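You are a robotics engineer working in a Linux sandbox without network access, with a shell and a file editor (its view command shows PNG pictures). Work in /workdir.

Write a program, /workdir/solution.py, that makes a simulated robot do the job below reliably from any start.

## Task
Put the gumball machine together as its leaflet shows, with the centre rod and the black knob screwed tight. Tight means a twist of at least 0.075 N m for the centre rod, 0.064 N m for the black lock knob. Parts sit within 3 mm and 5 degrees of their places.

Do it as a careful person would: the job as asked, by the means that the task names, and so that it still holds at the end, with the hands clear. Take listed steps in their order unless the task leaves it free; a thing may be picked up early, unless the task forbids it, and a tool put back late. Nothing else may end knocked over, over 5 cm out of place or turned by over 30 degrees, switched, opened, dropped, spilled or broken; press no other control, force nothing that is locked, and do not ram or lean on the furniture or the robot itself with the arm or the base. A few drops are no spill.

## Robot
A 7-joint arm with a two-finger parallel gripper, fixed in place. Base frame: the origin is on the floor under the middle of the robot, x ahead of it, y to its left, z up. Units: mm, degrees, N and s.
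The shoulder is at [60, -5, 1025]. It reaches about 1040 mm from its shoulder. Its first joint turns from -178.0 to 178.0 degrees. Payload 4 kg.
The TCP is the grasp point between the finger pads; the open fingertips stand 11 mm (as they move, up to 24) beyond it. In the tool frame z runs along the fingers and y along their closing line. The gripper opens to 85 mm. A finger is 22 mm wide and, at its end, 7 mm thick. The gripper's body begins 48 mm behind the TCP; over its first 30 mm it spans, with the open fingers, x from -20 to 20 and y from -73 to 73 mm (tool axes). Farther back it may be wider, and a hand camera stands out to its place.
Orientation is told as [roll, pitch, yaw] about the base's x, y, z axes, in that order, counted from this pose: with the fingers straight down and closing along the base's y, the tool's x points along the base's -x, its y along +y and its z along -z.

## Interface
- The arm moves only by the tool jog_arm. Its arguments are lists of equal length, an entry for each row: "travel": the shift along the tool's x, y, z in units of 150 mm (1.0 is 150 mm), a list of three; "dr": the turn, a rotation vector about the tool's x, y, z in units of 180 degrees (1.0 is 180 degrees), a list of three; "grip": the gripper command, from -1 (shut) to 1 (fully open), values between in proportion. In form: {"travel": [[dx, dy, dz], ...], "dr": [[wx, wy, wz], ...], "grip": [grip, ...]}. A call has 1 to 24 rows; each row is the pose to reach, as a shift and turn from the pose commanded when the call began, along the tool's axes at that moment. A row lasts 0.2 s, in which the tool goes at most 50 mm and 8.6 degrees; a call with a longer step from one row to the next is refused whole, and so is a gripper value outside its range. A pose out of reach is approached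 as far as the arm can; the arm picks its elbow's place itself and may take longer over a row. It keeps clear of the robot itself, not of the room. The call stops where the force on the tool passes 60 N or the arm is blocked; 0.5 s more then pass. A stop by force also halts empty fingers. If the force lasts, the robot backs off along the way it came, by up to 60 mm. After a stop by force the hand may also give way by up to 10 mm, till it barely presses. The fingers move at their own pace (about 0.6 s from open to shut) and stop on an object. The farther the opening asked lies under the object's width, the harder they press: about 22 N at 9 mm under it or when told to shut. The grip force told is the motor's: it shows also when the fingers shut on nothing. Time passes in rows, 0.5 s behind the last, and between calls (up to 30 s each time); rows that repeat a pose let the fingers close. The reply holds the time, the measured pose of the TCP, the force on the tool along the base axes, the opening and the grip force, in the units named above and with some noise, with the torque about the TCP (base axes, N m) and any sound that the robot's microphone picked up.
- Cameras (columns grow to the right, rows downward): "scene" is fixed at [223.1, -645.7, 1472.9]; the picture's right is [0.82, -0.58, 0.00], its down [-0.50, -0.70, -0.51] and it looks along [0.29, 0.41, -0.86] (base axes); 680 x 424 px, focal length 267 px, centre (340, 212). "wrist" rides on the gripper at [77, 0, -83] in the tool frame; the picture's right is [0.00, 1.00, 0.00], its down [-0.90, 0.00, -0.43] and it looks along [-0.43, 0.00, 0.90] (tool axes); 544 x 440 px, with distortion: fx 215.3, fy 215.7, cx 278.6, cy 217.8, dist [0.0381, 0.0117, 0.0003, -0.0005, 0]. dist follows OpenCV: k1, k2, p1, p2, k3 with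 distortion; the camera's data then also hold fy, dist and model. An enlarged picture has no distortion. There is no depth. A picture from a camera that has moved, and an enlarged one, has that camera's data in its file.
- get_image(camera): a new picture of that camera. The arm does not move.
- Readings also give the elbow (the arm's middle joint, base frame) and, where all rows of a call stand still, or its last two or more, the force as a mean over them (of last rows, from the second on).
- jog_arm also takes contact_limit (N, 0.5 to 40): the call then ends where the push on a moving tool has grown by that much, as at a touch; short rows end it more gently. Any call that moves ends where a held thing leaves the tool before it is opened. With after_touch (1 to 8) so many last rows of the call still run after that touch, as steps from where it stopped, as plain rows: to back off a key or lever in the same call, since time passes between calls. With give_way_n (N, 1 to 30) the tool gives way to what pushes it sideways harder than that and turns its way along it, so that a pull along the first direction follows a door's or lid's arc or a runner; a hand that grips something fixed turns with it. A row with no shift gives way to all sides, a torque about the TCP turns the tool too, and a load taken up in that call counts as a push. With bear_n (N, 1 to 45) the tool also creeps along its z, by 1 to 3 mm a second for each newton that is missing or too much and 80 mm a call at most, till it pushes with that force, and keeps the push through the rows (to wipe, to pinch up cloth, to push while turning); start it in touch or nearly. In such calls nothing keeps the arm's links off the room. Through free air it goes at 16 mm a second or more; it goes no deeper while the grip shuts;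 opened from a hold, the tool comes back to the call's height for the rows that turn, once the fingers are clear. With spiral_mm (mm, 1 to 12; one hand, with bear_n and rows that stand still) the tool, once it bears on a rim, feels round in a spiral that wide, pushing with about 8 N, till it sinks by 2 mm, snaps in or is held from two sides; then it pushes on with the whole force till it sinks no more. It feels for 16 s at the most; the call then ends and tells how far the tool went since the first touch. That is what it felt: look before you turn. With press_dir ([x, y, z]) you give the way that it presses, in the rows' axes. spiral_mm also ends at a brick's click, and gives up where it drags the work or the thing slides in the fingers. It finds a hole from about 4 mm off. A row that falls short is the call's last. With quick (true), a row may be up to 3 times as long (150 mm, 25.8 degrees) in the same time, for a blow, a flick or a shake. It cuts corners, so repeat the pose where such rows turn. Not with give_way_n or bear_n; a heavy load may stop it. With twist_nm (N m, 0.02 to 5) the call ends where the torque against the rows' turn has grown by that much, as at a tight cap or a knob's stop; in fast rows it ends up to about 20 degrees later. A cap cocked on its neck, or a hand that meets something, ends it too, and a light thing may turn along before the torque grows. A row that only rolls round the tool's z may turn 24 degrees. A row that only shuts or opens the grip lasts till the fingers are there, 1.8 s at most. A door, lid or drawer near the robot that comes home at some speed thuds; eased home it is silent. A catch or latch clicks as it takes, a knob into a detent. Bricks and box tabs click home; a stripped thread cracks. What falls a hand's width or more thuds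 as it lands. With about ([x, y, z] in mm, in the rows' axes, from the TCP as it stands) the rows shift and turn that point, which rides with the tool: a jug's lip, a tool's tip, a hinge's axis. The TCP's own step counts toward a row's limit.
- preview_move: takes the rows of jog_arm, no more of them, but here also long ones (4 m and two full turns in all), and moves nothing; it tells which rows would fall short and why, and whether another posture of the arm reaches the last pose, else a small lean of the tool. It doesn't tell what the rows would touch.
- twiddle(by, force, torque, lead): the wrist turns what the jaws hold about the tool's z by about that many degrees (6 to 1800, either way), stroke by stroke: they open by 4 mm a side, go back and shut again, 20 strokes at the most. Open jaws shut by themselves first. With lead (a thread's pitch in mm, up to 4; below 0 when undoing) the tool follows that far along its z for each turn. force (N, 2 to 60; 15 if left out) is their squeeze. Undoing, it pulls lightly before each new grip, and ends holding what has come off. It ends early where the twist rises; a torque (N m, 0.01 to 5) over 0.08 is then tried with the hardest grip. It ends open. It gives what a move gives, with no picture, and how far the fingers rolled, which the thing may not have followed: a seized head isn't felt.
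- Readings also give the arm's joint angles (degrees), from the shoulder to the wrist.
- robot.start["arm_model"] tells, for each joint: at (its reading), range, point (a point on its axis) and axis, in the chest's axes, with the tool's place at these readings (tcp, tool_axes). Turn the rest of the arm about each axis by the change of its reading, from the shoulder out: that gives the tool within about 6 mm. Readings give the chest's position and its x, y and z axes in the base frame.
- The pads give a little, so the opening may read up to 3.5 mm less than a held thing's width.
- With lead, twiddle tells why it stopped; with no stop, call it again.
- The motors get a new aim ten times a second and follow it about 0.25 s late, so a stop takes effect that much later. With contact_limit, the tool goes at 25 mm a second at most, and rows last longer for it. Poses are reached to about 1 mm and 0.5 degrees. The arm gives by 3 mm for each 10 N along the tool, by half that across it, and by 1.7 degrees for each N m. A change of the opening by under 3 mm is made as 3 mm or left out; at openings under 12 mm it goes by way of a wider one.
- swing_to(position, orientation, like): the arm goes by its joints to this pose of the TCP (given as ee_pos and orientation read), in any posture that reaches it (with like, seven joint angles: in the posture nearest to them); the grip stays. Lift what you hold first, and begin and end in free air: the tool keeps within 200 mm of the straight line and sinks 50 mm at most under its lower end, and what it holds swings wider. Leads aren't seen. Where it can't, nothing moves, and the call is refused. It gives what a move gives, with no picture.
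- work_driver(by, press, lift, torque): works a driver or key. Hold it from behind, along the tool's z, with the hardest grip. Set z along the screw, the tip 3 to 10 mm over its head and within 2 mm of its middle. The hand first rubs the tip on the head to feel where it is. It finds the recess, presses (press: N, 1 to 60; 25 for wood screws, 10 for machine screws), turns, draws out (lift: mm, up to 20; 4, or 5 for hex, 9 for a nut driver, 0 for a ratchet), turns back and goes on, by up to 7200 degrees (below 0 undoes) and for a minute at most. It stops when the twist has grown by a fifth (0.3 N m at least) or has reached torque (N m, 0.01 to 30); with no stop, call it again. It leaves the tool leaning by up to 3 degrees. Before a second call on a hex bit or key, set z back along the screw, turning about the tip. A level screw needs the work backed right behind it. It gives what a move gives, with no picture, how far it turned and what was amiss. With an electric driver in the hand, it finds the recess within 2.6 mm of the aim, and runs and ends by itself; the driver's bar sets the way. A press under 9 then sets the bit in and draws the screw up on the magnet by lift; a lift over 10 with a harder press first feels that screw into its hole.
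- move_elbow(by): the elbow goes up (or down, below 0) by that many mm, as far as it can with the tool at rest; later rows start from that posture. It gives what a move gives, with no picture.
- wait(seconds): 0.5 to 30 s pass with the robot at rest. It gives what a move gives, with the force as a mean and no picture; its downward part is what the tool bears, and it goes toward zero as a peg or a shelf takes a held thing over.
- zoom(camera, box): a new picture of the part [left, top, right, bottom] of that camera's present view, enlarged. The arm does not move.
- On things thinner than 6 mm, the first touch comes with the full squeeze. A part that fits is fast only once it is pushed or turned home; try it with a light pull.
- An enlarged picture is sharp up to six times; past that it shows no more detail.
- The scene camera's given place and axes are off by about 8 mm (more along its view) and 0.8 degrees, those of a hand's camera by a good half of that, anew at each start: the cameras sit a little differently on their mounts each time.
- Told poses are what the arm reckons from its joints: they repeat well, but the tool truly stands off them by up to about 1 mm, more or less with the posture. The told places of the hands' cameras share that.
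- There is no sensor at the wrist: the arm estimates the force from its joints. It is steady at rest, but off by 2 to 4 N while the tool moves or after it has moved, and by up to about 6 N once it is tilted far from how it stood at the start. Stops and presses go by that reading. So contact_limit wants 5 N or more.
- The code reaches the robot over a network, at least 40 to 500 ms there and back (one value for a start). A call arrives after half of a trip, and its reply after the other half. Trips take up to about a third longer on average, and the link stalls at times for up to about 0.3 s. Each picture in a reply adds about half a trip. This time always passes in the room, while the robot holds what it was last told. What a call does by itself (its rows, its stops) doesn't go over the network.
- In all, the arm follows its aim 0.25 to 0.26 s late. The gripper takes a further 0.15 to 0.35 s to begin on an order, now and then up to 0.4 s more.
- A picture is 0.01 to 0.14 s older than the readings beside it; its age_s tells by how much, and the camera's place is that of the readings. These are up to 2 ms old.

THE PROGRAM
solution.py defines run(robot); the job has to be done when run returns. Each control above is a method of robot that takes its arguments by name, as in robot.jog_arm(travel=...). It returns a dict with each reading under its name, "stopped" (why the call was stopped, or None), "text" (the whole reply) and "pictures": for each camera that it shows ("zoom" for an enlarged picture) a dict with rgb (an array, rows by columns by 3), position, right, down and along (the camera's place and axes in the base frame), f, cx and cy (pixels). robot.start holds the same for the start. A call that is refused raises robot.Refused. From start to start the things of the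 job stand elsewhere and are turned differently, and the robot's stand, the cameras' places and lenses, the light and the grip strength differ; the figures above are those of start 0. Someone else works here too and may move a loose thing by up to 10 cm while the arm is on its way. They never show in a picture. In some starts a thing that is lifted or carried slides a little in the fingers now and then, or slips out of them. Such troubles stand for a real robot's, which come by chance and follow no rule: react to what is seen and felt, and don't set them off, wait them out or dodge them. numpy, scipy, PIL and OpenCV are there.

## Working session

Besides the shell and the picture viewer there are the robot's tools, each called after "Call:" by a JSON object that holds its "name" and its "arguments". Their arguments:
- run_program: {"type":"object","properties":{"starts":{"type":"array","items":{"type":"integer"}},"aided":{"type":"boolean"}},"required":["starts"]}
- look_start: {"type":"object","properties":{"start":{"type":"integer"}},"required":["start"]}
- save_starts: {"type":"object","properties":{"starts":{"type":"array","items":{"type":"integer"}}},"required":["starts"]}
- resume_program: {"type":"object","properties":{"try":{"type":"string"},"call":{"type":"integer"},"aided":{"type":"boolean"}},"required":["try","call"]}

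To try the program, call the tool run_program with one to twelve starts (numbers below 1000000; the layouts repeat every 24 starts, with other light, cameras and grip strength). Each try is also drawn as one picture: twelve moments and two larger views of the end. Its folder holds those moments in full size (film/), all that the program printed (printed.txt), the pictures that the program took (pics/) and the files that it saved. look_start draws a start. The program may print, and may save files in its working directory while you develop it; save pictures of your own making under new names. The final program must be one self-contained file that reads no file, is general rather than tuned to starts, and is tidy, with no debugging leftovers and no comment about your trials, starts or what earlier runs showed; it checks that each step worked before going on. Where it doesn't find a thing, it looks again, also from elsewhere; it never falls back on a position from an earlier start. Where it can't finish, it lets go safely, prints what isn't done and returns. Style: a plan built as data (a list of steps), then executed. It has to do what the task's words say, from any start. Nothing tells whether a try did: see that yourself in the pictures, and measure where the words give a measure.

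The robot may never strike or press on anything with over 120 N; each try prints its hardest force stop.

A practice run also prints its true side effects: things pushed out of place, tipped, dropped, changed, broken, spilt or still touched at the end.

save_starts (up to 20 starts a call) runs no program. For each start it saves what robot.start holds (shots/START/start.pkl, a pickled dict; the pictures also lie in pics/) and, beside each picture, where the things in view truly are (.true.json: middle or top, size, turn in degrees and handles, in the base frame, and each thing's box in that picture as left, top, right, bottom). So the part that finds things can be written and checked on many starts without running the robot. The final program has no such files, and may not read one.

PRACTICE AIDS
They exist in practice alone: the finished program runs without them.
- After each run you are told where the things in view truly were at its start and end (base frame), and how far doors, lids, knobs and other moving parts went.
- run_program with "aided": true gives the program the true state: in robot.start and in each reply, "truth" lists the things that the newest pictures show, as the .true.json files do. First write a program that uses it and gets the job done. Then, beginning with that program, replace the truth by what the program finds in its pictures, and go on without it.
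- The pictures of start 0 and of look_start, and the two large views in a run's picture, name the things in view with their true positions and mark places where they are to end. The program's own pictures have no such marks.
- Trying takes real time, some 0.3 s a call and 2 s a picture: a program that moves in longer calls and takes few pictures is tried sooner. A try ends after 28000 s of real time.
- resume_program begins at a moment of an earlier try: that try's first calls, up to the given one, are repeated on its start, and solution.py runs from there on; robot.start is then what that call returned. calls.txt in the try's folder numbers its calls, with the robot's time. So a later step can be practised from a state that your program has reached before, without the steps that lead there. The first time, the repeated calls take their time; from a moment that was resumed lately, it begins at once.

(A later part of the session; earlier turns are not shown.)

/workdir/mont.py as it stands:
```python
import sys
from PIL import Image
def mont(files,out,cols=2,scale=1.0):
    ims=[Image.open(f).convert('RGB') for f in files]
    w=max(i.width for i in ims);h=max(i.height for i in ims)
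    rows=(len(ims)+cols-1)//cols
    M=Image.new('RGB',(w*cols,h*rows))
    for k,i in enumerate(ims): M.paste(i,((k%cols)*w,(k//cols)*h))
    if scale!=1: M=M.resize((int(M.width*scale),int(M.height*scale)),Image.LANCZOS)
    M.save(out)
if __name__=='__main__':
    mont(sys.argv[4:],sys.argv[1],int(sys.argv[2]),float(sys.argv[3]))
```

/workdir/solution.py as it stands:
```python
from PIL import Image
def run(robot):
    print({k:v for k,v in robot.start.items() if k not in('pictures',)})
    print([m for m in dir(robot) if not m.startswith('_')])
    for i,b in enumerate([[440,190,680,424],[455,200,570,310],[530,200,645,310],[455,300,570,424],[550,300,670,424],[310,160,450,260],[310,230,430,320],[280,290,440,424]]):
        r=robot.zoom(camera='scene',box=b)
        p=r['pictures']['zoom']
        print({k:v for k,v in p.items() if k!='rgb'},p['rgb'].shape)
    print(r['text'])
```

View /workdir/tmp/a.png

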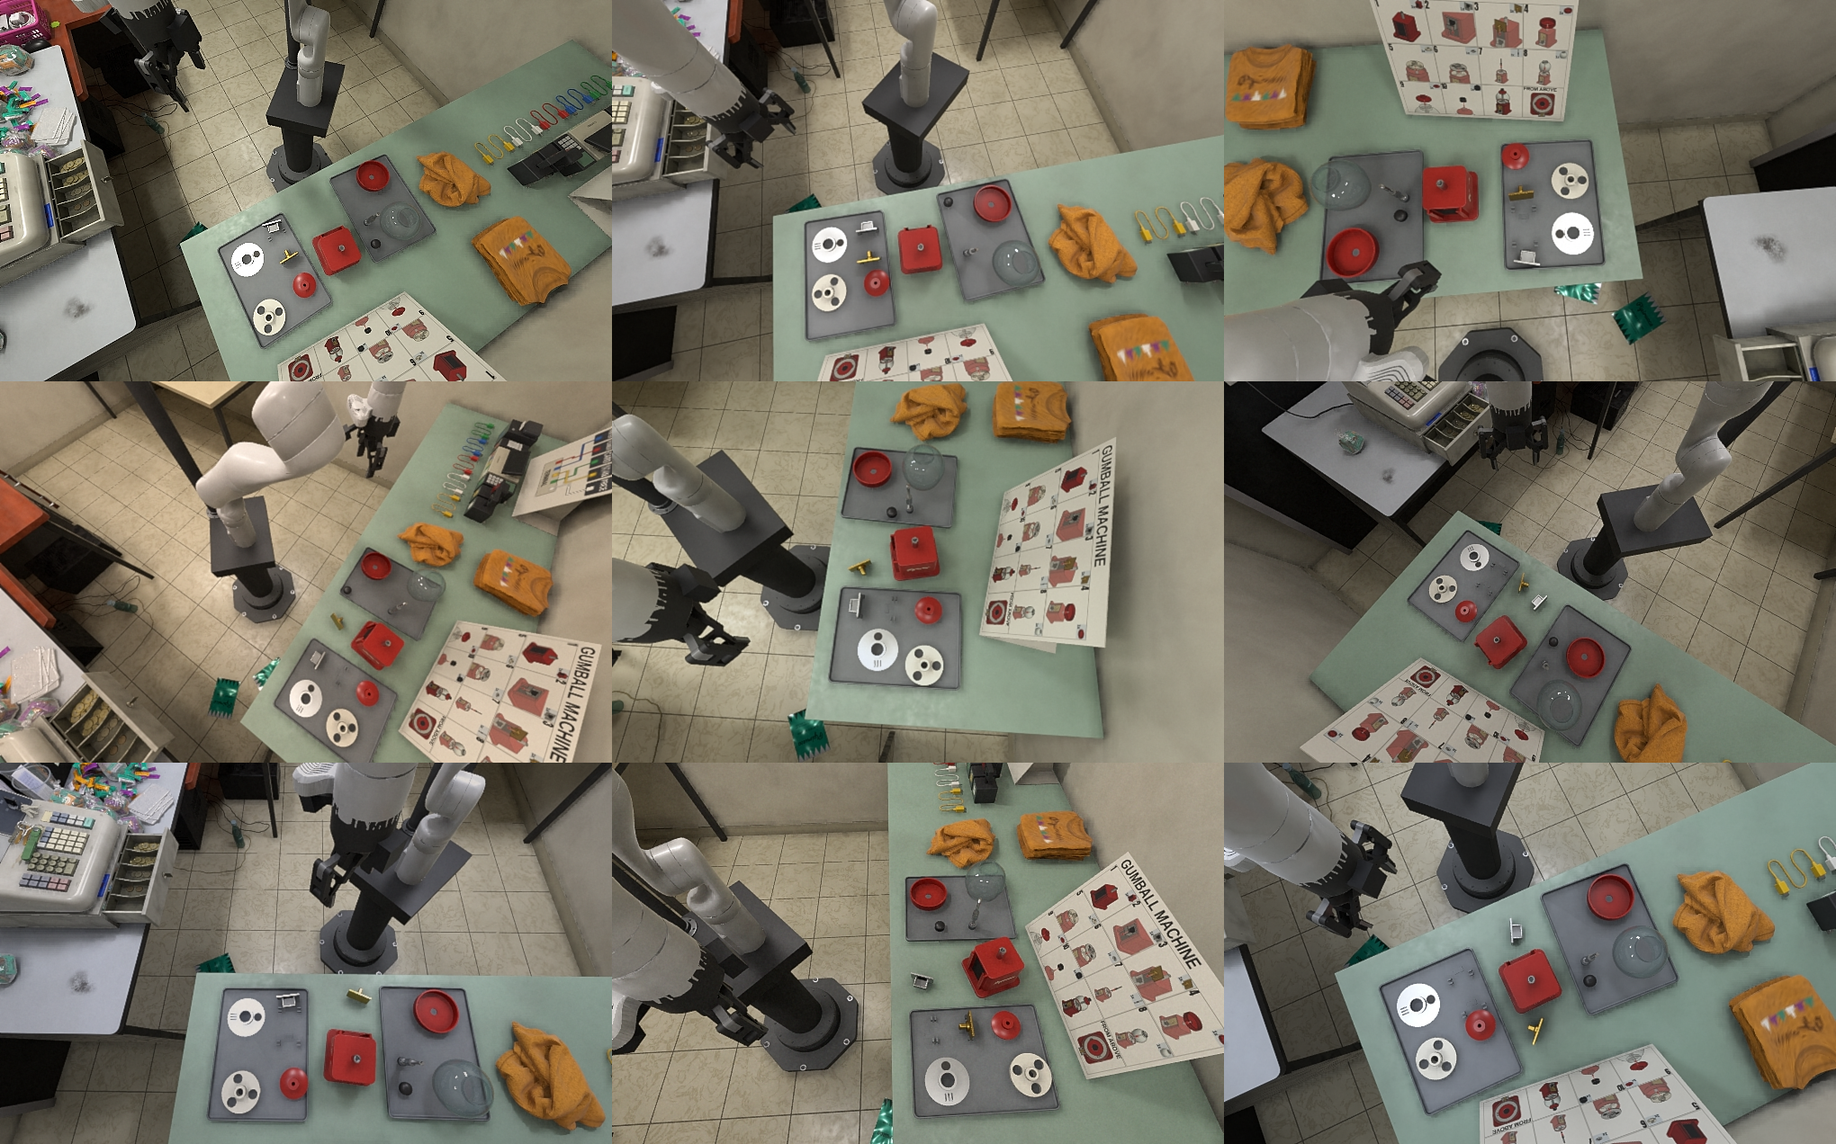

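View /workdir/tmp/b.png

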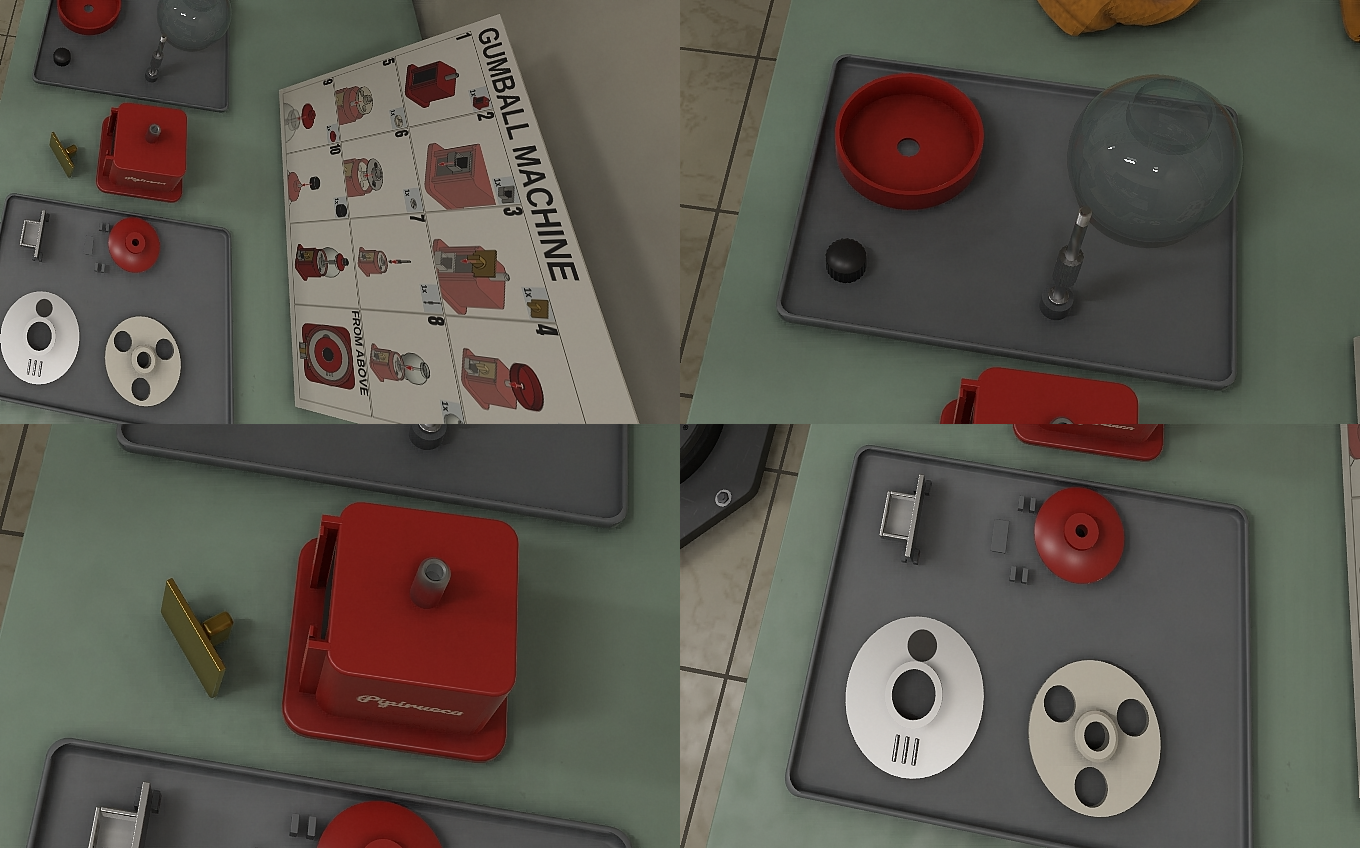

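```bash
cd /workdir; python3 - <<'EOF'
import pickle,json
from PIL import Image
import numpy as np
for s in range(13,20):
    d=pickle.load(open(f'shots/{s}/start.pkl','rb'))
    Image.fromarray(d['pictures']['scene']['rgb']).save(f'tmp/s{s}.png')
    Image.fromarray(d['pictures']['wrist']['rgb']).save(f'tmp/w{s}.png')
    print(s,d['ee_pos'],d['joint angles'],d['pictures']['scene']['position'],d['pictures']['scene']['f'])
    T={}
    for c in ('scene','wrist'):
        for t in json.load(open(f'shots/{s}/pics/000_{c}.true.json'))['things']: T[t['name']]=t
    print('   ',' | '.join(f"{n.split()[-1]} {[int(x) for x in t['centre']]} {t.get('yaw')} t{t.get('tilt')}" for n,t in T.items()))
    if s==13: print([t for t in T.values() if 'yaw' not in t])
EOF
python3 mont.py tmp/b.png 3 0.9 tmp/s{11,12,13,14,15,16,17,18,19}.png
```

```text
13 [485.3, -244.5, 1052.3] [-9.3, 27.1, 34.8, 73.6, -15.2, 83.8, -137.2] [ 223.  -499.9 1471.9] 273.2
    body [314, -525, 804] -141.0 t0 | chute [237, -388, 757] 136.0 t5 | mechanism [160, -580, 767] -135.0 t0 | hopper [403, -249, 756] -135.0 t0 | wheel [114, -720, 755] -53.0 t0 | plate [40, -624, 751] -135.0 t0 | globe [494, -364, 796] -143.0 t0 | lid [277, -672, 758] 60.0 t2 | rod [410, -418, 812] -135.0 t0 | knob [288, -298, 753] -72.0 t0 | tray [438, -340, 749] -135.0 t0 | t-shirt [674, -190, 766] None tNone
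[{'name': 'orange t-shirt', 'centre': [674.0, -190.0, 766.0], 'corners': [[571.0, -244.0, 745.0], [686.0, -290.0, 771.0], [809.0, -184.0, 748.0], [620.0, -89.0, 748.0]], 'top_z': 813.0, 'own_corners': [[692.0, -183.0, 741.0], [627.0, -166.0, 741.0], [586.0, -156.0, 745.0], [772.0, -195.0, 741.0]], 'lies_open': 0.24, 'neck': [592.0, -109.0, 741.0], 'box': [256, 195, 357, 301]}]
14 [433.0, -121.3, 1090.9] [10.9, 11.7, 37.0, 87.0, -7.2, 83.6, -153.8] [  50.6 -645.4 1472.6] 245.6
    body [241, -458, 804] 41.0 t0 | chute [231, -626, 761] -15.0 t5 | mechanism [143, -540, 766] -2.0 t7 | hopper [415, -263, 756] -140.0 t0 | wheel [183, -714, 755] -147.0 t0 | plate [7, -607, 751] 19.0 t0 | globe [511, -378, 796] -140.0 t0 | lid [383, -572, 753] -128.0 t0 | rod [406, -431, 812] -140.0 t0 | knob [378, -390, 753] -126.0 t0 | t-shirt [674, -190, 766] None tNone | tray [441, -356, 749] -140.0 t0
15 [453.0, -79.9, 1121.9] [14.7, 12.6, 34.6, 80.0, -7.2, 89.5, -160.6] [ 223.8 -498.2 1471.8] 280.9
    body [473, -470, 804] -133.0 t0 | chute [370, -390, 757] -90.0 t5 | mechanism [294, -448, 766] -178.0 t7 | hopper [579, -208, 756] -136.0 t0 | wheel [365, -713, 755] 14.0 t0 | plate [240, -593, 751] -134.0 t0 | globe [684, -315, 796] -136.0 t0 | lid [405, -581, 757] 21.0 t0 | rod [583, -376, 812] -136.0 t0 | knob [618, -418, 753] 44.0 t0
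16 [431.0, -159.4, 1128.3] [-7.9, 12.3, 20.4, 77.9, -4.3, 90.5, -152.2] [  55.8 -648.2 1473.3] 245.4
    body [402, -530, 804] -141.0 t0 | chute [348, -690, 761] 35.0 t5 | mechanism [299, -427, 762] -113.0 t7 | hopper [473, -247, 756] -135.0 t0 | wheel [221, -761, 755] 119.0 t0 | plate [89, -628, 751] -165.0 t0 | globe [580, -353, 796] -135.0 t0 | lid [292, -631, 757] 134.0 t0 | rod [479, -415, 812] -135.0 t0 | knob [541, -478, 753] 31.0 t0 | tray [508, -337, 749] -135.0 t0
17 [205.0, -315.4, 1126.3] [-64.6, 4.5, 1.0, 87.1, -0.1, 88.5, -114.3] [ 397.9 -499.6 1471.7] 302.6
    body [346, -546, 804] -50.0 t0 | chute [182, -406, 757] -83.0 t5 | mechanism [172, -560, 766] 90.0 t7 | hopper [431, -273, 756] -135.0 t0 | wheel [157, -761, 755] 94.0 t0 | plate [66, -632, 751] -140.0 t0 | globe [536, -379, 796] -135.0 t0 | lid [239, -634, 758] -13.0 t2 | rod [435, -441, 812] -135.0 t0 | knob [368, -395, 753] -22.0 t0
18 [446.2, -278.9, 1092.3] [-19.8, 23.4, 26.4, 70.1, -10.2, 88.8, -135.5] [ 398.3 -499.3 1472.1] 306.5
    body [247, -531, 804] -56.0 t0 | chute [98, -587, 761] -135.0 t0 | mechanism [158, -647, 767] -135.0 t0 | hopper [378, -338, 756] 68.0 t0 | wheel [128, -787, 755] -135.0 t0 | plate [38, -692, 751] -135.0 t0 | globe [534, -424, 796] -104.0 t0 | lid [241, -720, 757] -7.0 t0 | rod [407, -491, 812] -135.0 t0 | knob [450, -559, 753] -22.0 t0 | tray [435, -414, 749] -135.0 t0 | t-shirt [674, -261, 766] None tNone
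19 [457.6, -47.8, 1068.4] [120.2, -43.4, 80.1, 89.7, 43.0, 97.0, 142.5] [  51.3 -646.2 1472.2] 227.3
    body [441, -501, 804] -132.0 t0 | chute [318, -427, 757] 69.0 t5 | mechanism [254, -502, 767] 114.0 t12 | hopper [548, -237, 756] -138.0 t0 | wheel [305, -759, 755] -62.0 t0 | plate [182, -624, 751] -135.0 t0 | globe [656, -378, 796] 123.0 t0 | lid [373, -652, 757] -135.0 t0 | rod [545, -406, 812] -138.0 t0 | knob [587, -461, 753] -173.0 t0 | tray [578, -330, 749] -138.0 t0
```

View /workdir/tmp/b.png

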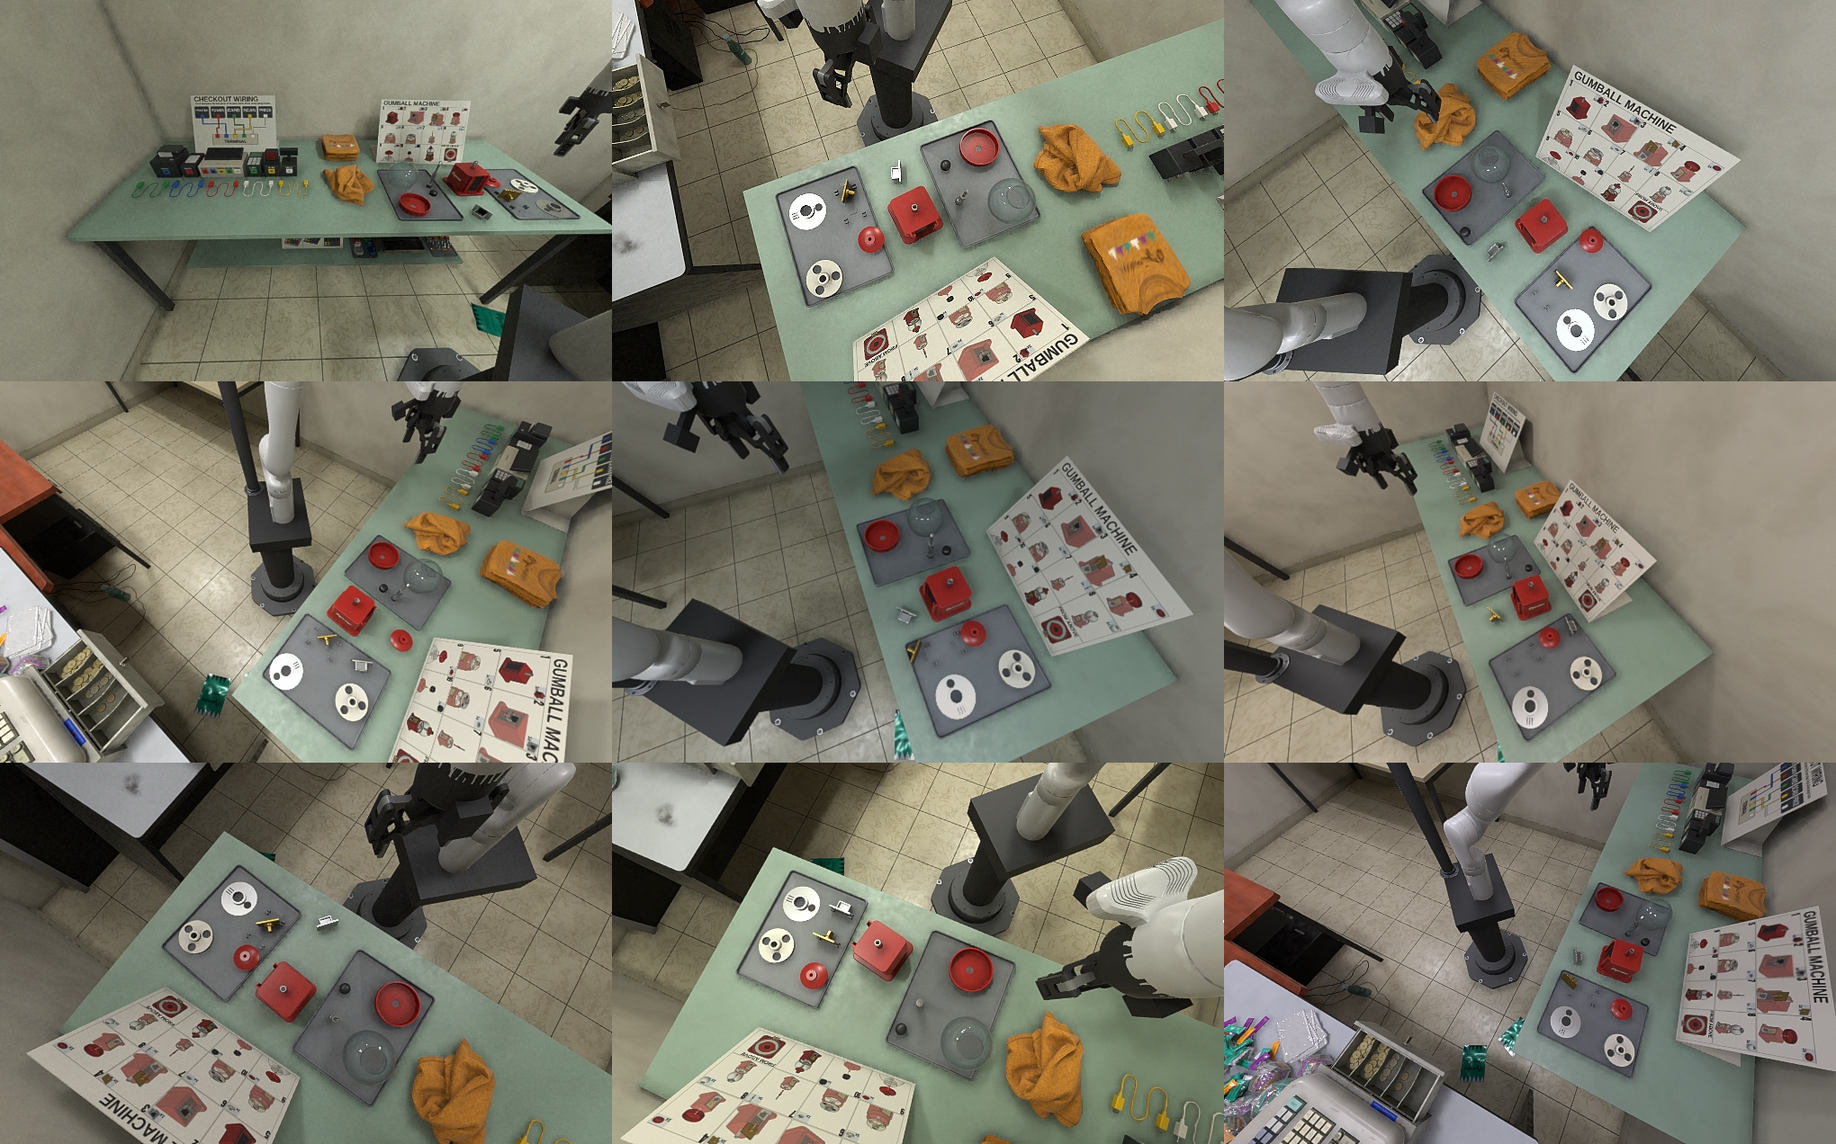

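```bash
cd /workdir; mkdir -p dev; cat > dev/lib0.py <<'EOF'
import numpy as np, cv2, pickle
from scipy.spatial.transform import Rotation as Rot
R0=np.diag([-1.,1,-1])
CAMP=np.array([77.,0,-83]); CAMR=np.array([[0,1,0],[-0.9022,0,-0.4313],[-0.4313,0,0.9022]]).T
def unit(v): v=np.asarray(v,float); return v/np.linalg.norm(v)
def Rz(a): return Rot.from_euler('z',a,degrees=True).as_matrix()
def dirv(a): return np.array([np.cos(np.radians(a)),np.sin(np.radians(a)),0.])
def wrap(a): return (a+180)%360-180
def down(psi,tilt=0):
    """tool x toward azimuth psi; tilt>0 points fingers toward +psi"""
    return Rz(psi-180)@R0@Rot.from_euler('y',tilt,degrees=True).as_matrix()
class Arm:
    def __init__(s,robot):
        s.robot=robot; s.take(robot.start); s.p,s.R=s.mp.copy(),s.mR.copy(); s.g=1.0; s.shots=[]
    def take(s,r):
        s.r=r
        if 'ee_pos' in r:
            s.mp=np.array(r['ee_pos'],float); s.mR=Rot.from_euler('xyz',r['orientation'],degrees=True).as_matrix()@R0
            s.q=np.array(r['joint angles'])
        return r
    def jog(s,poses,g=None,**kw):
        if g is not None: s.g=g
        tr=[list(s.R.T@(p-s.p)/150) for p,R in poses]
        dr=[list(Rot.from_matrix(s.R.T@R).as_rotvec()/np.pi) for p,R in poses]
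        r=s.take(s.robot.jog_arm(travel=tr,dr=dr,grip=[s.g]*len(poses),**kw))
        if r['stopped'] or 'bear_n' in kw or 'give_way_n' in kw: s.p,s.R=s.mp.copy(),s.mR.copy()
        else: s.p,s.R=np.array(poses[-1][0],float),poses[-1][1]
        return r
    def move(s,p,R=None,g=None,step=35,hold=1,**kw):
        R=s.R if R is None else R; p=np.array(p,float)
        p0,Ra=s.p.copy(),s.R.copy()
        # split to twist about base z and remaining swing
        psi0=np.degrees(np.arctan2(Ra[0,1],-Ra[1,1])); psi1=np.degrees(np.arctan2(R[0,1],-R[1,1]))
        az0=np.degrees(np.arctan2(p0[1],p0[0]-60)); az1=np.degrees(np.arctan2(p[1],p[0]-60))
        d=wrap(psi1-psi0); j=s.q[6]+d-wrap(az1-az0)
        if abs(j)>180: d-=360*np.sign(j)
        sw=Rot.from_matrix(Ra.T@Rz(-d)@R).as_rotvec()
        n=int(max(1,np.ceil(max(np.linalg.norm(p-p0)/step,(abs(d)+np.degrees(np.linalg.norm(sw)))/8))))
        poses=[(p0+(p-p0)*t,Rz(d*t)@Ra@Rot.from_rotvec(sw*t).as_matrix()) for t in np.arange(1,n+1)/n]
        poses+=[poses[-1]]*hold
        for i in range(0,len(poses),20):
            r=s.jog(poses[i:i+20],g,**kw)
            if r['stopped']: print('STOP',r['stopped']); break
        return r
    def err(s): return np.round(s.mp-s.p,2),np.round(np.degrees(Rot.from_matrix(s.mR@s.R.T).as_rotvec()),2)
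    def view(s,target,psi,tilt,dist,up=15):
        R=down(psi,tilt); a=np.radians(up)
        ray=R@CAMR@np.array([0,-np.sin(a),np.cos(a)])
        return np.array(target)-ray*dist-R@CAMP,R
    def zoom(s,target,size,tag=''):
        C=s.mp+s.mR@CAMP; v=(s.mR@CAMR).T@(np.array(target)-C)
        x,y=v[0]/v[2],v[1]/v[2]; r2=x*x+y*y; k=1+.0381*r2+.0117*r2*r2
        u,w=278.6+215.3*x*k,217.8+215.7*y*k; h=size/2/v[2]*215.3
        r=s.robot.zoom(camera='wrist',box=[int(max(0,u-h*544/440)),int(max(0,w-h)),int(min(544,u+h*544/440)),int(min(440,w+h))])
        s.shots.append(dict(r['pictures']['zoom'],tag=tag,p=s.mp,R=s.mR,q=s.q)); return r
    def wide(s,tag=''):
        r=s.take(s.robot.get_image(camera='wrist')); s.shots.append(dict(r['pictures']['wrist'],tag=tag,p=s.mp,R=s.mR,q=s.q)); return r
    def save(s): pickle.dump(s.shots,open('shots.pkl','wb'))
EOF
cat > dev/e1.py <<'EOF'
def run(robot):
    A=Arm(robot); T={t['name'].split()[-1]:t for t in robot.start['truth']}
    c={k:np.array(t['centre']) for k,t in T.items()}
    def go(k,psi,tilt,dist,size,up=15,dz=0):
        p,R=A.view(c[k]+[0,0,dz],psi,tilt,dist,up)
        r=A.move([A.p[0],A.p[1],max(A.p[2],960)]); r=A.move([p[0],p[1],max(p[2],960)],R); r=A.move(p,R,hold=2)
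        print(k,psi,tilt,p.round(),A.err(),A.q,r['force'],list(r['pictures']),r['clock'])
        z=A.zoom(c[k]+[0,0,dz],size,k)
        return r,z
    r,z=go('body',-45,0,260,170); print(r['text']); print(z['text'],z.keys()); print(A.wide()['text'])
    go('body',-45,60,300,170)
    go('body',90,-30,280,170)
    go('body',45,-30,280,170)
    go('body',-135,-30,280,170)
    go('chute',-45,0,160,80)
    go('chute',45,-30,220,80)
    go('chute',100,-30,220,80)
    go('chute',-90,-30,220,80)
    go('mechanism',-90,0,180,80)
    go('mechanism',84,-30,220,80)
    go('mechanism',-135,-30,220,80)
    A.save()
EOF
cat dev/lib0.py dev/e1.py > solution.py
```

```text
(no output)
```

Call:
{"name": "run_program", "arguments": {"starts": [0], "aided": true}}

```text
start 0: the program ran to its end; ended at 96 s after 55 calls; force stops 0; side effects: none; picture: runs/003_start0/film.png
truly, at the start (base frame, mm): red machine body middle [435.0, -524.0, 804.0], turned -134.0 degrees; gumball chute middle [241.0, -520.0, 761.0], turned -135.0 degrees; coin mechanism middle [349.0, -456.0, 762.0], turned 84.0 degrees; red hopper middle [537.0, -261.0, 756.0], turned -136.0 degrees; white dosing wheel middle [271.0, -719.0, 755.0], turned -135.0 degrees; silver brush plate middle [182.0, -624.0, 751.0], turned -135.0 degrees; clear globe middle [655.0, -394.0, 796.0], turned 172.0 degrees; red globe lid middle [347.0, -612.0, 757.0], turned -62.0 degrees; centre rod middle [540.0, -429.0, 812.0], turned -136.0 degrees; black lock knob middle [439.0, -315.0, 753.0], turned 93.0 degrees; grey parts tray middle [569.0, -352.0, 749.0], turned -136.0 degrees
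truly, at the end (base frame, mm): red machine body middle [435.0, -524.0, 804.0], turned -134.0 degrees; gumball chute middle [241.0, -520.0, 761.0], turned -135.0 degrees; coin mechanism middle [349.0, -456.0, 762.0], turned 84.0 degrees; red hopper middle [537.0, -261.0, 756.0], turned -136.0 degrees; white dosing wheel middle [271.0, -719.0, 755.0], turned -135.0 degrees; silver brush plate middle [182.0, -624.0, 751.0], turned -135.0 degrees; clear globe middle [655.0, -394.0, 796.0], turned 172.0 degrees; red globe lid middle [347.0, -612.0, 757.0], turned -62.0 degrees; centre rod middle [540.0, -429.0, 812.0], turned -136.0 degrees; black lock knob middle [439.0, -315.0, 753.0], turned 93.0 degrees; grey parts tray middle [569.0, -352.0, 749.0], turned -136.0 degrees; grey parts tray middle [272.0, -647.0, 748.0], turned -135.0 degrees; gumball machine leaflet middle [606.0, -785.0, 873.0], turned -136.0 degrees
.4
clock: 6.4
ee_pos: [414.1, -503.0, 976.7]
orientation: [0.1, 0.1, 134.8]
force: [1.1, 0.3, 1.0]
mean force: [1.13, 0.26, 1.02]
torque: [0.05, 0.22, -0.12]
opening: 85.2
gripper_force: 0.1
joint angles: [-50.4, 45.9, 11.5, 50.2, -8.2, 84.4, 14.1]
elbow: [248.9, -236.9, 1317.1]
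joints allow a turn about the tool's z of: [210.0, -180.0]
chest position: [-0.2, -0.0, 1024.8]
chest axes: [[1.0, 0.0, 0.0], [0.0, 1.0, 0.0], [0.0, 0.0, 1.0]]
3.04 times; it has an f, cx and cy of its own dict_keys(['stopped', 'text', '3.04 times; it has an f, cx and cy of its own', 'truth', 'pictures'])
taken
body -45 60 [ 297. -386.  891.] (array([ 3.98, -5.58, 64.85]), array([ 1.59,  1.52, -0.01])) [-126.7   51.2  -83.2  145.1  -33.3  -45.1   71.4] [-0.2, -0.1, 1.4] [] 12.5
body 90 -30 [ 435. -450.  983.] (array([ 6.3 , -7.55, 59.73]), array([1.59, 1.32, 0.17])) [ -52.1   29.2  -22.    77.5 -141.1  -64.2  -69.5] [-0.7, -0.9, 0.0] [] 25.3
body 45 -30 [ 487. -472.  983.] (array([ 6.98, -7.52, 57.23]), array([1.66, 1.41, 0.25])) [ -35.8   58.9   -8.4   19.4 -142.3 -108.1  -93.2] [0.9, -0.9, 0.4] [] 29.9
body -135 -30 [ 383. -576.  983.] (array([18.12,  4.72, 57.03]), array([  1.17,   1.54, -19.76])) [ -73.6   67.2  -64.1    4.6 -149.2 -111.7   82.1] [0.0, 0.7, 0.0] [] 38.3
chute -45 0 [ 207. -486.  835.] (array([56.43, 59.07, 65.11]), array([  2.26,   2.14, -10.59])) [ -68.5   32.8   -6.8   90.2 -175.1  -60.3 -175.4] [0.4, -0.3, 0.0] [] 50.5
chute 45 -30 [ 266. -495.  895.] (array([56.36, 45.66, 62.12]), array([  2.04,   2.4 , -10.71])) [ -53.8   40.2  -19.7   75.8 -139.3  -82.8 -119.3] [-0.2, -1.8, 0.1] [] 57.6
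chute 100 -30 [ 235. -486.  895.] (array([58.85, 51.19, 63.62]), array([  2.11,   2.3 , -10.96])) [ -72.7   21.3  -30.1  108.7 -131.8  -43.7  -77.7] [1.6, -1.8, 1.2] [] 62.6
chute -90 -30 [ 241. -555.  895.] (array([45.6 , 59.14, 61.42]), array([  1.84,   2.47, -29.32])) [ -88.7   62.3  -47.8   39.8 -165.  -106.5  116.8] [1.2, 1.0, 0.0] [] 71.7
mechanism -90 0 [ 349. -412.  856.] (array([101.1 , -10.14,  59.04]), array([  1.67,   2.38, -29.37])) [ -65.9   50.8  -42.5   63.8 -148.5  -79.2   88.1] [1.3, -0.3, -0.1] [] 78.4
mechanism 84 -30 [ 353. -421.  896.] (array([ 96.96, -11.95,  58.62]), array([  1.8 ,   2.34, -28.97])) [ -36.2   43.2   -6.1   67.2 -145.9  -77.2 -102.7] [0.8, -2.6, 0.5] [] 88.4
mechanism -135 -30 [ 324. -481.  896.] (array([71.64,  9.14, 59.02]), array([  1.75,   2.62, -29.23])) [ -99.2   59.8  -74.    71.3 -148.2  -70.2   53.5] [0.4, 1.6, 1.0] [] 95.7
```

```bash
cd /workdir; head -20 runs/003_start0/printed.txt; cut -c1-220 runs/003_start0/calls.txt | head -20; ls runs/003_start0 runs/003_start0/pics | head -30
```

```text
body -45 0 [ 414. -503.  977.] (array([-0.11,  0.21,  0.1 ]), array([-0.14,  0.  , -0.2 ])) [-50.4  45.9  11.5  50.2  -8.2  84.4  14.1] [1.1, 0.3, 1.0] [] 6.4
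clock: 6.4
ee_pos: [414.1, -503.0, 976.7]
orientation: [0.1, 0.1, 134.8]
force: [1.1, 0.3, 1.0]
mean force: [1.13, 0.26, 1.02]
torque: [0.05, 0.22, -0.12]
opening: 85.2
gripper_force: 0.1
joint angles: [-50.4, 45.9, 11.5, 50.2, -8.2, 84.4, 14.1]
elbow: [248.9, -236.9, 1317.1]
joints allow a turn about the tool's z of: [210.0, -180.0]
chest position: [-0.2, -0.0, 1024.8]
chest axes: [[1.0, 0.0, 0.0], [0.0, 1.0, 0.0], [0.0, 0.0, 1.0]]
3.04 times; it has an f, cx and cy of its own dict_keys(['stopped', 'text', '3.04 times; it has an f, cx and cy of its own', 'truth', 'pictures'])
taken
body -45 60 [ 297. -386.  891.] (array([ 3.98, -5.58, 64.85]), array([ 1.59,  1.52, -0.01])) [-126.7   51.2  -83.2  145.1  -33.3  -45.1   71.4] [-0.2, -0.1, 1.4] [] 12.5
body 90 -30 [ 435. -450.  983.] (array([ 6.3 , -7.55, 59.73]), array([1.59, 1.32, 0.17])) [ -52.1   29.2  -22.    77.5 -141.1  -64.2  -69.5] [-0.7, -0.9, 0.0] [] 25.3
body 45 -30 [ 487. -472.  983.] (array([ 6.98, -7.52, 57.23]), array([1.66, 1.41, 0.25])) [ -35.8   58.9   -8.4   19.4 -142.3 -108.1  -93.2] [0.9, -0.9, 0.4] [] 29.9
body -135 -30 [ 383. -576.  983.] (array([18.12,  4.72, 57.03]), array([  1.17,   1.54, -19.76])) [ -73.6   67.2  -64.1    4.6 -149.2 -111.7   82.1] [0.0, 0.7, 0.0] [] 38.3
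1 1.0 s jog_arm
2 5.2 s jog_arm
3 6.4 s jog_arm
4 6.5 s zoom
5 6.7 s get_image
6 7.8 s jog_arm
7 11.7 s jog_arm
8 12.5 s jog_arm
9 12.7 s zoom
10 13.9 s jog_arm
11 18.6 s jog_arm
12 23.3 s jog_arm
13 24.1 s jog_arm
14 25.3 s jog_arm
15 25.4 s zoom
16 26.5 s jog_arm
17 28.6 s jog_arm
18 29.9 s jog_arm
19 30.0 s zoom
20 31.1 s jog_arm
runs/003_start0:
calls.txt
film
film.png
pics
printed.txt
shots.pkl
solution.py

runs/003_start0/pics:
000_scene.json
000_scene.png
000_wrist.json
000_wrist.png
005_zoom.json
005_zoom.png
006_wrist.json
006_wrist.png
011_zoom.json
011_zoom.png
019_zoom.json
019_zoom.png
024_zoom.json
024_zoom.png
030_zoom.json
030_zoom.png
037_zoom.json
037_zoom.png
042_zoom.json
042_zoom.png
```

```bash
cd /workdir; P=runs/003_start0/pics; python3 mont.py tmp/a.png 3 1 $(ls $P/*_zoom.png | head -9)
```

```text
(no output)
```

View /workdir/tmp/a.png

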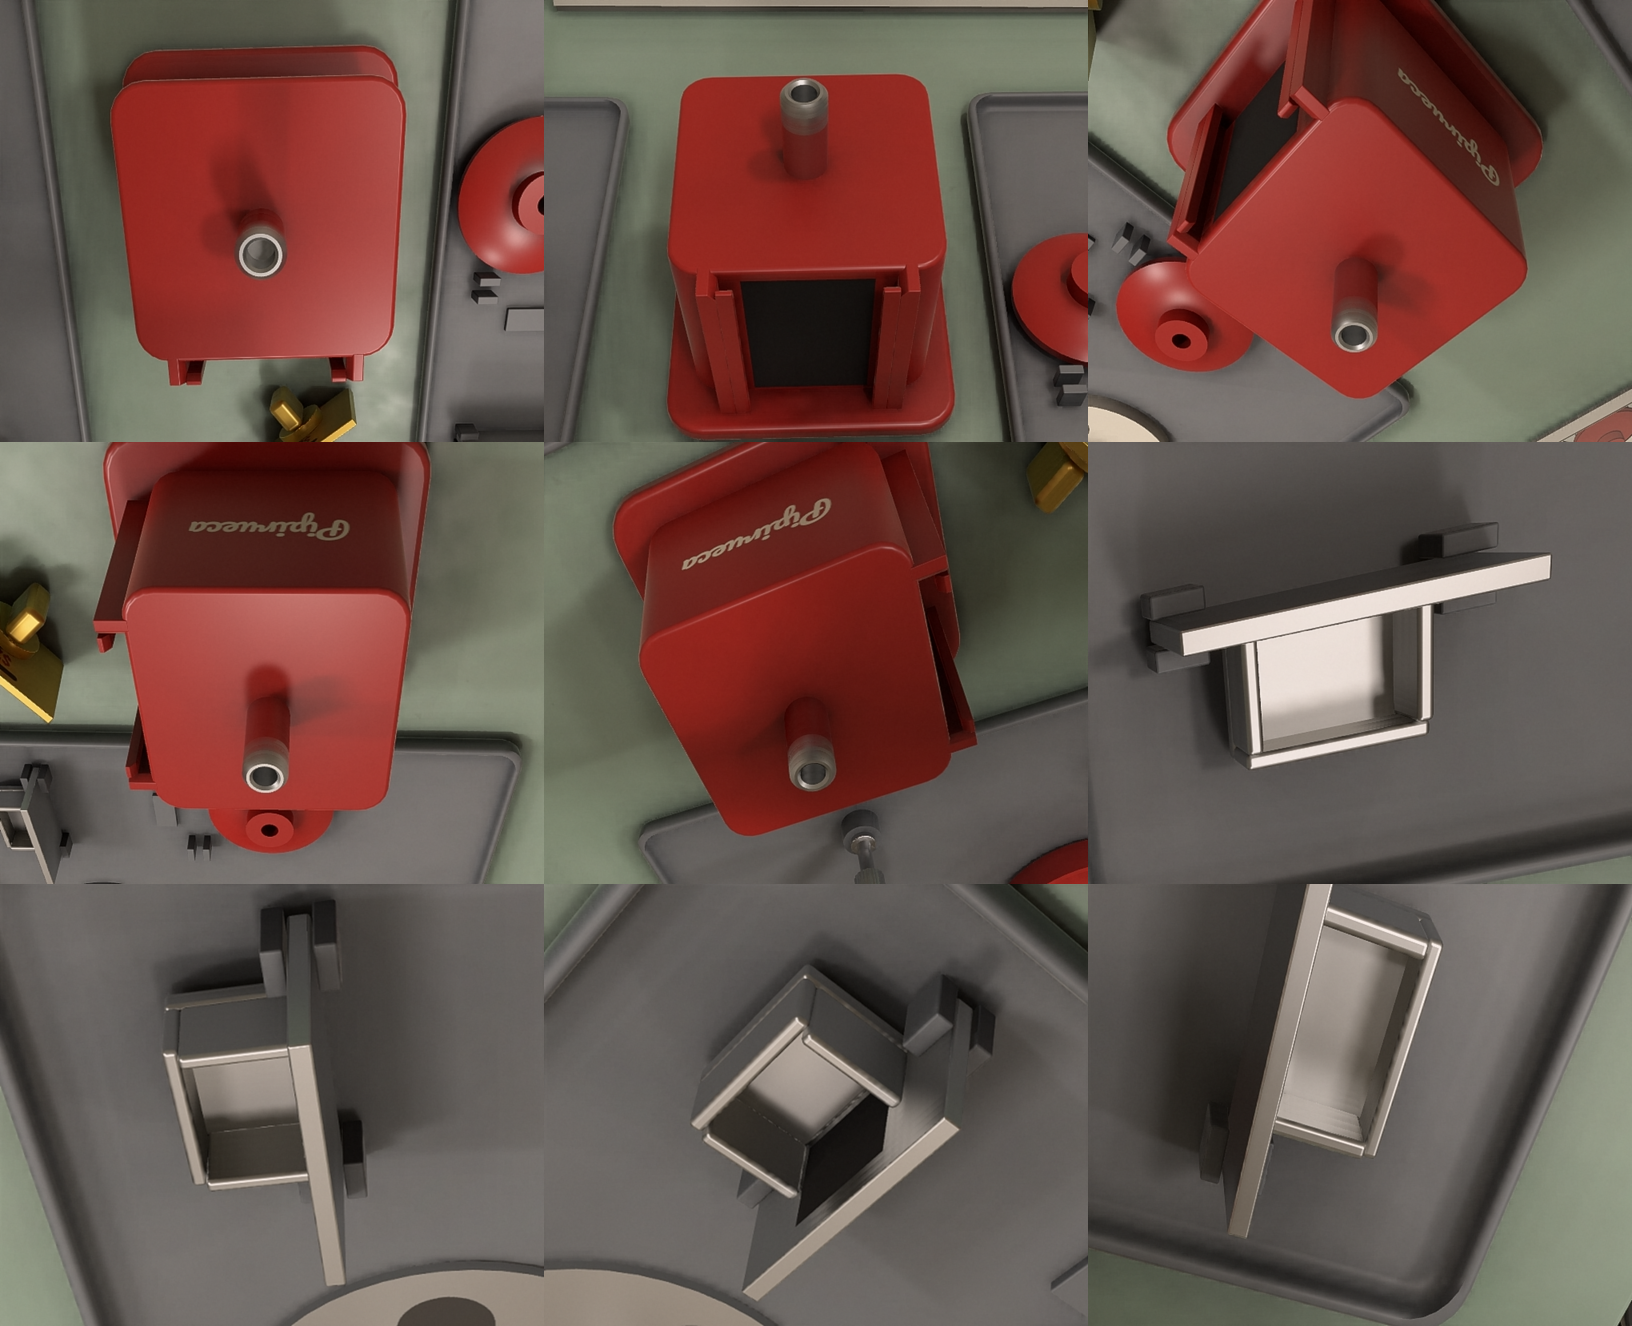

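```bash
cd /workdir; python3 - <<'EOF'
s=open('dev/lib0.py').read()
s=s.replace("""        else: s.p,s.R=np.array(poses[-1][0],float),poses[-1][1]
""","""        else:
            s.p,s.R=np.array(poses[-1][0],float),poses[-1][1]
            e=s.err()
            if np.linalg.norm(e[0])>4 or np.linalg.norm(e[1])>2:
                print('SHORT',e,r['text'][:400]); s.p,s.R=s.mp.copy(),s.mR.copy()
""")
s+='''
    def side(s,target,psi,h,lat=0,inw=0):
        """upright tool; camera h above the target, target lat to the picture's right and inw toward the tool"""
        R=down(psi); C=np.array(target,float)+[0,0,h]-R[:,1]*lat+R[:,0]*inw
        return C-R@CAMP,R
'''
open('dev/lib0.py','w').write(s)
EOF
cat > dev/e2.py <<'EOF'
def run(robot):
    A=Arm(robot); T={t['name'].split()[-1]:t for t in robot.start['truth']}
    c={k:np.array(t['centre']) for k,t in T.items()}
    def go(k,psi,h,lat,inw,size,dz=0,tilt=0):
        p,R=A.side(c[k]+[0,0,dz],psi,h,lat,inw)
        if tilt: p,R=A.view(c[k]+[0,0,dz],psi,tilt,h,15)
        r=A.move([A.p[0],A.p[1],max(A.p[2],920)],hold=0); r=A.move([p[0],p[1],max(p[2],920)],R,hold=0); r=A.move(p,R,hold=3)
        print(k,psi,p.round(),A.err(),A.q)
        z=A.zoom(c[k]+[0,0,dz],size,k)
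    for psi in (-190,-135,-45,45,100): go('body',psi,160,0,20,150,40)
    go('body',-45,200,0,0,160,40,25); go('body',45,200,0,0,160,40,-15); go('body',-135,200,0,0,160,40,-15)
    go('body',45,200,150,20,180); go('body',45,200,-150,20,180)
    c['rail']=c['body']+[-39,38,36]
    go('rail',45,150,0,10,90); go('rail',45,150,80,10,90); go('rail',45,150,-80,10,90); go('rail',-45,150,60,10,90)
    for k,h,size in (('chute',150,80),('mechanism',170,85),('hopper',190,135),('wheel',170,110),('plate',170,120),('lid',170,90),('knob',170,50),('globe',210,160),('rod',200,150)):
        go(k,-45,h,0,10,size); go(k,-45,h,h*.9,20,size); go(k,45,h,h*.9,20,size);  go(k,45,h,-h*.9,20,size)
    c['leaf']=np.array([606.,-785,873])
    p=np.array([440,-620,1010.]); A.move(p,down(-45,45),hold=3); A.wide('leaf')
    for b in ([130,20,280,140],[270,20,420,140],[130,120,280,240],[270,120,420,240]): robot.zoom(camera='wrist',box=b)
    A.save()
EOF
cat dev/lib0.py dev/e2.py > solution.py
```

```text
(no output)
```

Call:
{"name": "run_program", "arguments": {"starts": [0], "aided": true}}

```text
start 0: the program crashed; ended at 44 s after 32 calls; force stops 0; side effects: none; picture: runs/004_start0/film.png
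truly, at the start (base frame, mm): red machine body middle [435.0, -524.0, 804.0], turned -134.0 degrees; gumball chute middle [241.0, -520.0, 761.0], turned -135.0 degrees; coin mechanism middle [349.0, -456.0, 762.0], turned 84.0 degrees; red hopper middle [537.0, -261.0, 756.0], turned -136.0 degrees; white dosing wheel middle [271.0, -719.0, 755.0], turned -135.0 degrees; silver brush plate middle [182.0, -624.0, 751.0], turned -135.0 degrees; clear globe middle [655.0, -394.0, 796.0], turned 172.0 degrees; red globe lid middle [347.0, -612.0, 757.0], turned -62.0 degrees; centre rod middle [540.0, -429.0, 812.0], turned -136.0 degrees; black lock knob middle [439.0, -315.0, 753.0], turned 93.0 degrees; grey parts tray middle [569.0, -352.0, 749.0], turned -136.0 degrees
truly, at the end (base frame, mm): red machine body middle [435.0, -524.0, 804.0], turned -134.0 degrees; gumball chute middle [241.0, -520.0, 761.0], turned -135.0 degrees; coin mechanism middle [349.0, -456.0, 762.0], turned 84.0 degrees; red hopper middle [537.0, -261.0, 756.0], turned -136.0 degrees; white dosing wheel middle [271.0, -719.0, 755.0], turned -135.0 degrees; silver brush plate middle [182.0, -624.0, 751.0], turned -135.0 degrees; clear globe middle [655.0, -394.0, 796.0], turned 172.0 degrees; red globe lid middle [347.0, -612.0, 757.0], turned -62.0 degrees; centre rod middle [540.0, -429.0, 812.0], turned -136.0 degrees; black lock knob middle [439.0, -315.0, 753.0], turned 93.0 degrees; grey parts tray middle [272.0, -647.0, 748.0], turned -135.0 degrees; grey parts tray middle [569.0, -352.0, 749.0], turned -136.0 degrees; gumball machine leaflet middle [606.0, -785.0, 873.0], turned -136.0 degrees
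59, -0.7 ]), array([-0.07, -0.07, -0.1 ])) [-39.6  52.2  26.4  50.3 -20.8  81.1 -75.2]
body -45 [ 395. -484.  921.] (array([ 0.31,  0.09, -0.3 ]), array([-0.14, -0.  ,  0.2 ])) [-52.   43.4   6.9  65.2  -4.9  71.6  13.7]
body 45 [ 395. -564.  921.] (array([0.21, 0.01, 0.2 ]), array([-0.21, -0.07,  0.  ])) [-63.2  55.3 -11.8  41.9   9.7  83.3 100.3]
body 100 [ 445. -580.  921.] (array([-0.2 ,  0.43,  0.1 ]), array([ 0.,  0., -0.])) [-59.   66.4 -18.2  18.2  16.8  96.2 153.4]
body -45 [ 375. -464.  930.] (array([-0.07, -0.53,  0.49]), array([-0.21, -0.21,  0.1 ])) [-57.8  25.9   2.2 101.9 -15.1  28.4  26.5]
body 45 [ 428. -531.  964.] (array([0.09, 0.19, 0.  ]), array([-0.  ,  0.14, -0.13])) [-49.8  50.6  -4.8  44.9  18.9  84.5  90. ]
SHORT (array([-8.72, -7.22, -0.5 ]), array([-2.6000e-01, -3.0000e-02,  1.0835e+02])) clock: 43.7
ee_pos: [431.3, -526.2, 963.7]
orientation: [0.1, -14.8, 176.8]
force: [1.2, -0.9, -0.6]
torque: [0.19, 0.09, -0.19]
opening: 85.2
gripper_force: 0.0
joint angles: [-49.7, 70.0, 4.5, 2.3, 7.7, 117.4, 51.4]
elbow: [312.0, -305.1, 1168.0]
out of reach, approached as far as the arm can: row 7 (row 7: joint 4, 6 at its end (1 is at the shoulder); short by 2.0 mm and 6.0 degrees)
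joints all
Traceback (most recent call last):
  File "solution.py", line 78, in run
    go('body',-45,200,0,0,160,40,25); go('body',45,200,0,0,160,40,-15); go('body',-135,200,0,0,160,40,-15)
                                                                        ~~^^^^^^^^^^^^^^^^^^^^^^^^^^^^^^^^
  File "solution.py", line 74, in go
    r=A.move([A.p[0],A.p[1],max(A.p[2],920)],hold=0); r=A.move([p[0],p[1],max(p[2],920)],R,hold=0); r=A.move(p,R,hold=3)
                                                        ~~~~~~^^^^^^^^^^^^^^^^^^^^^^^^^^^^^^^^^^^^
  File "solution.py", line 46, in move
    r=s.jog(poses[i:i+20],g,**kw)
  File "solution.py", line 25, in jog
    r=s.take(s.robot.jog_arm(travel=tr,dr=dr,grip=[s.g]*len(poses),**kw))
             ~~~~~~~~~~~~~~~^^^^^^^^^^^^^^^^^^^^^^^^^^^^^^^^^^^^^^^^^^^^
Refused: row 1 steps farther than a row can; nothing moved
```

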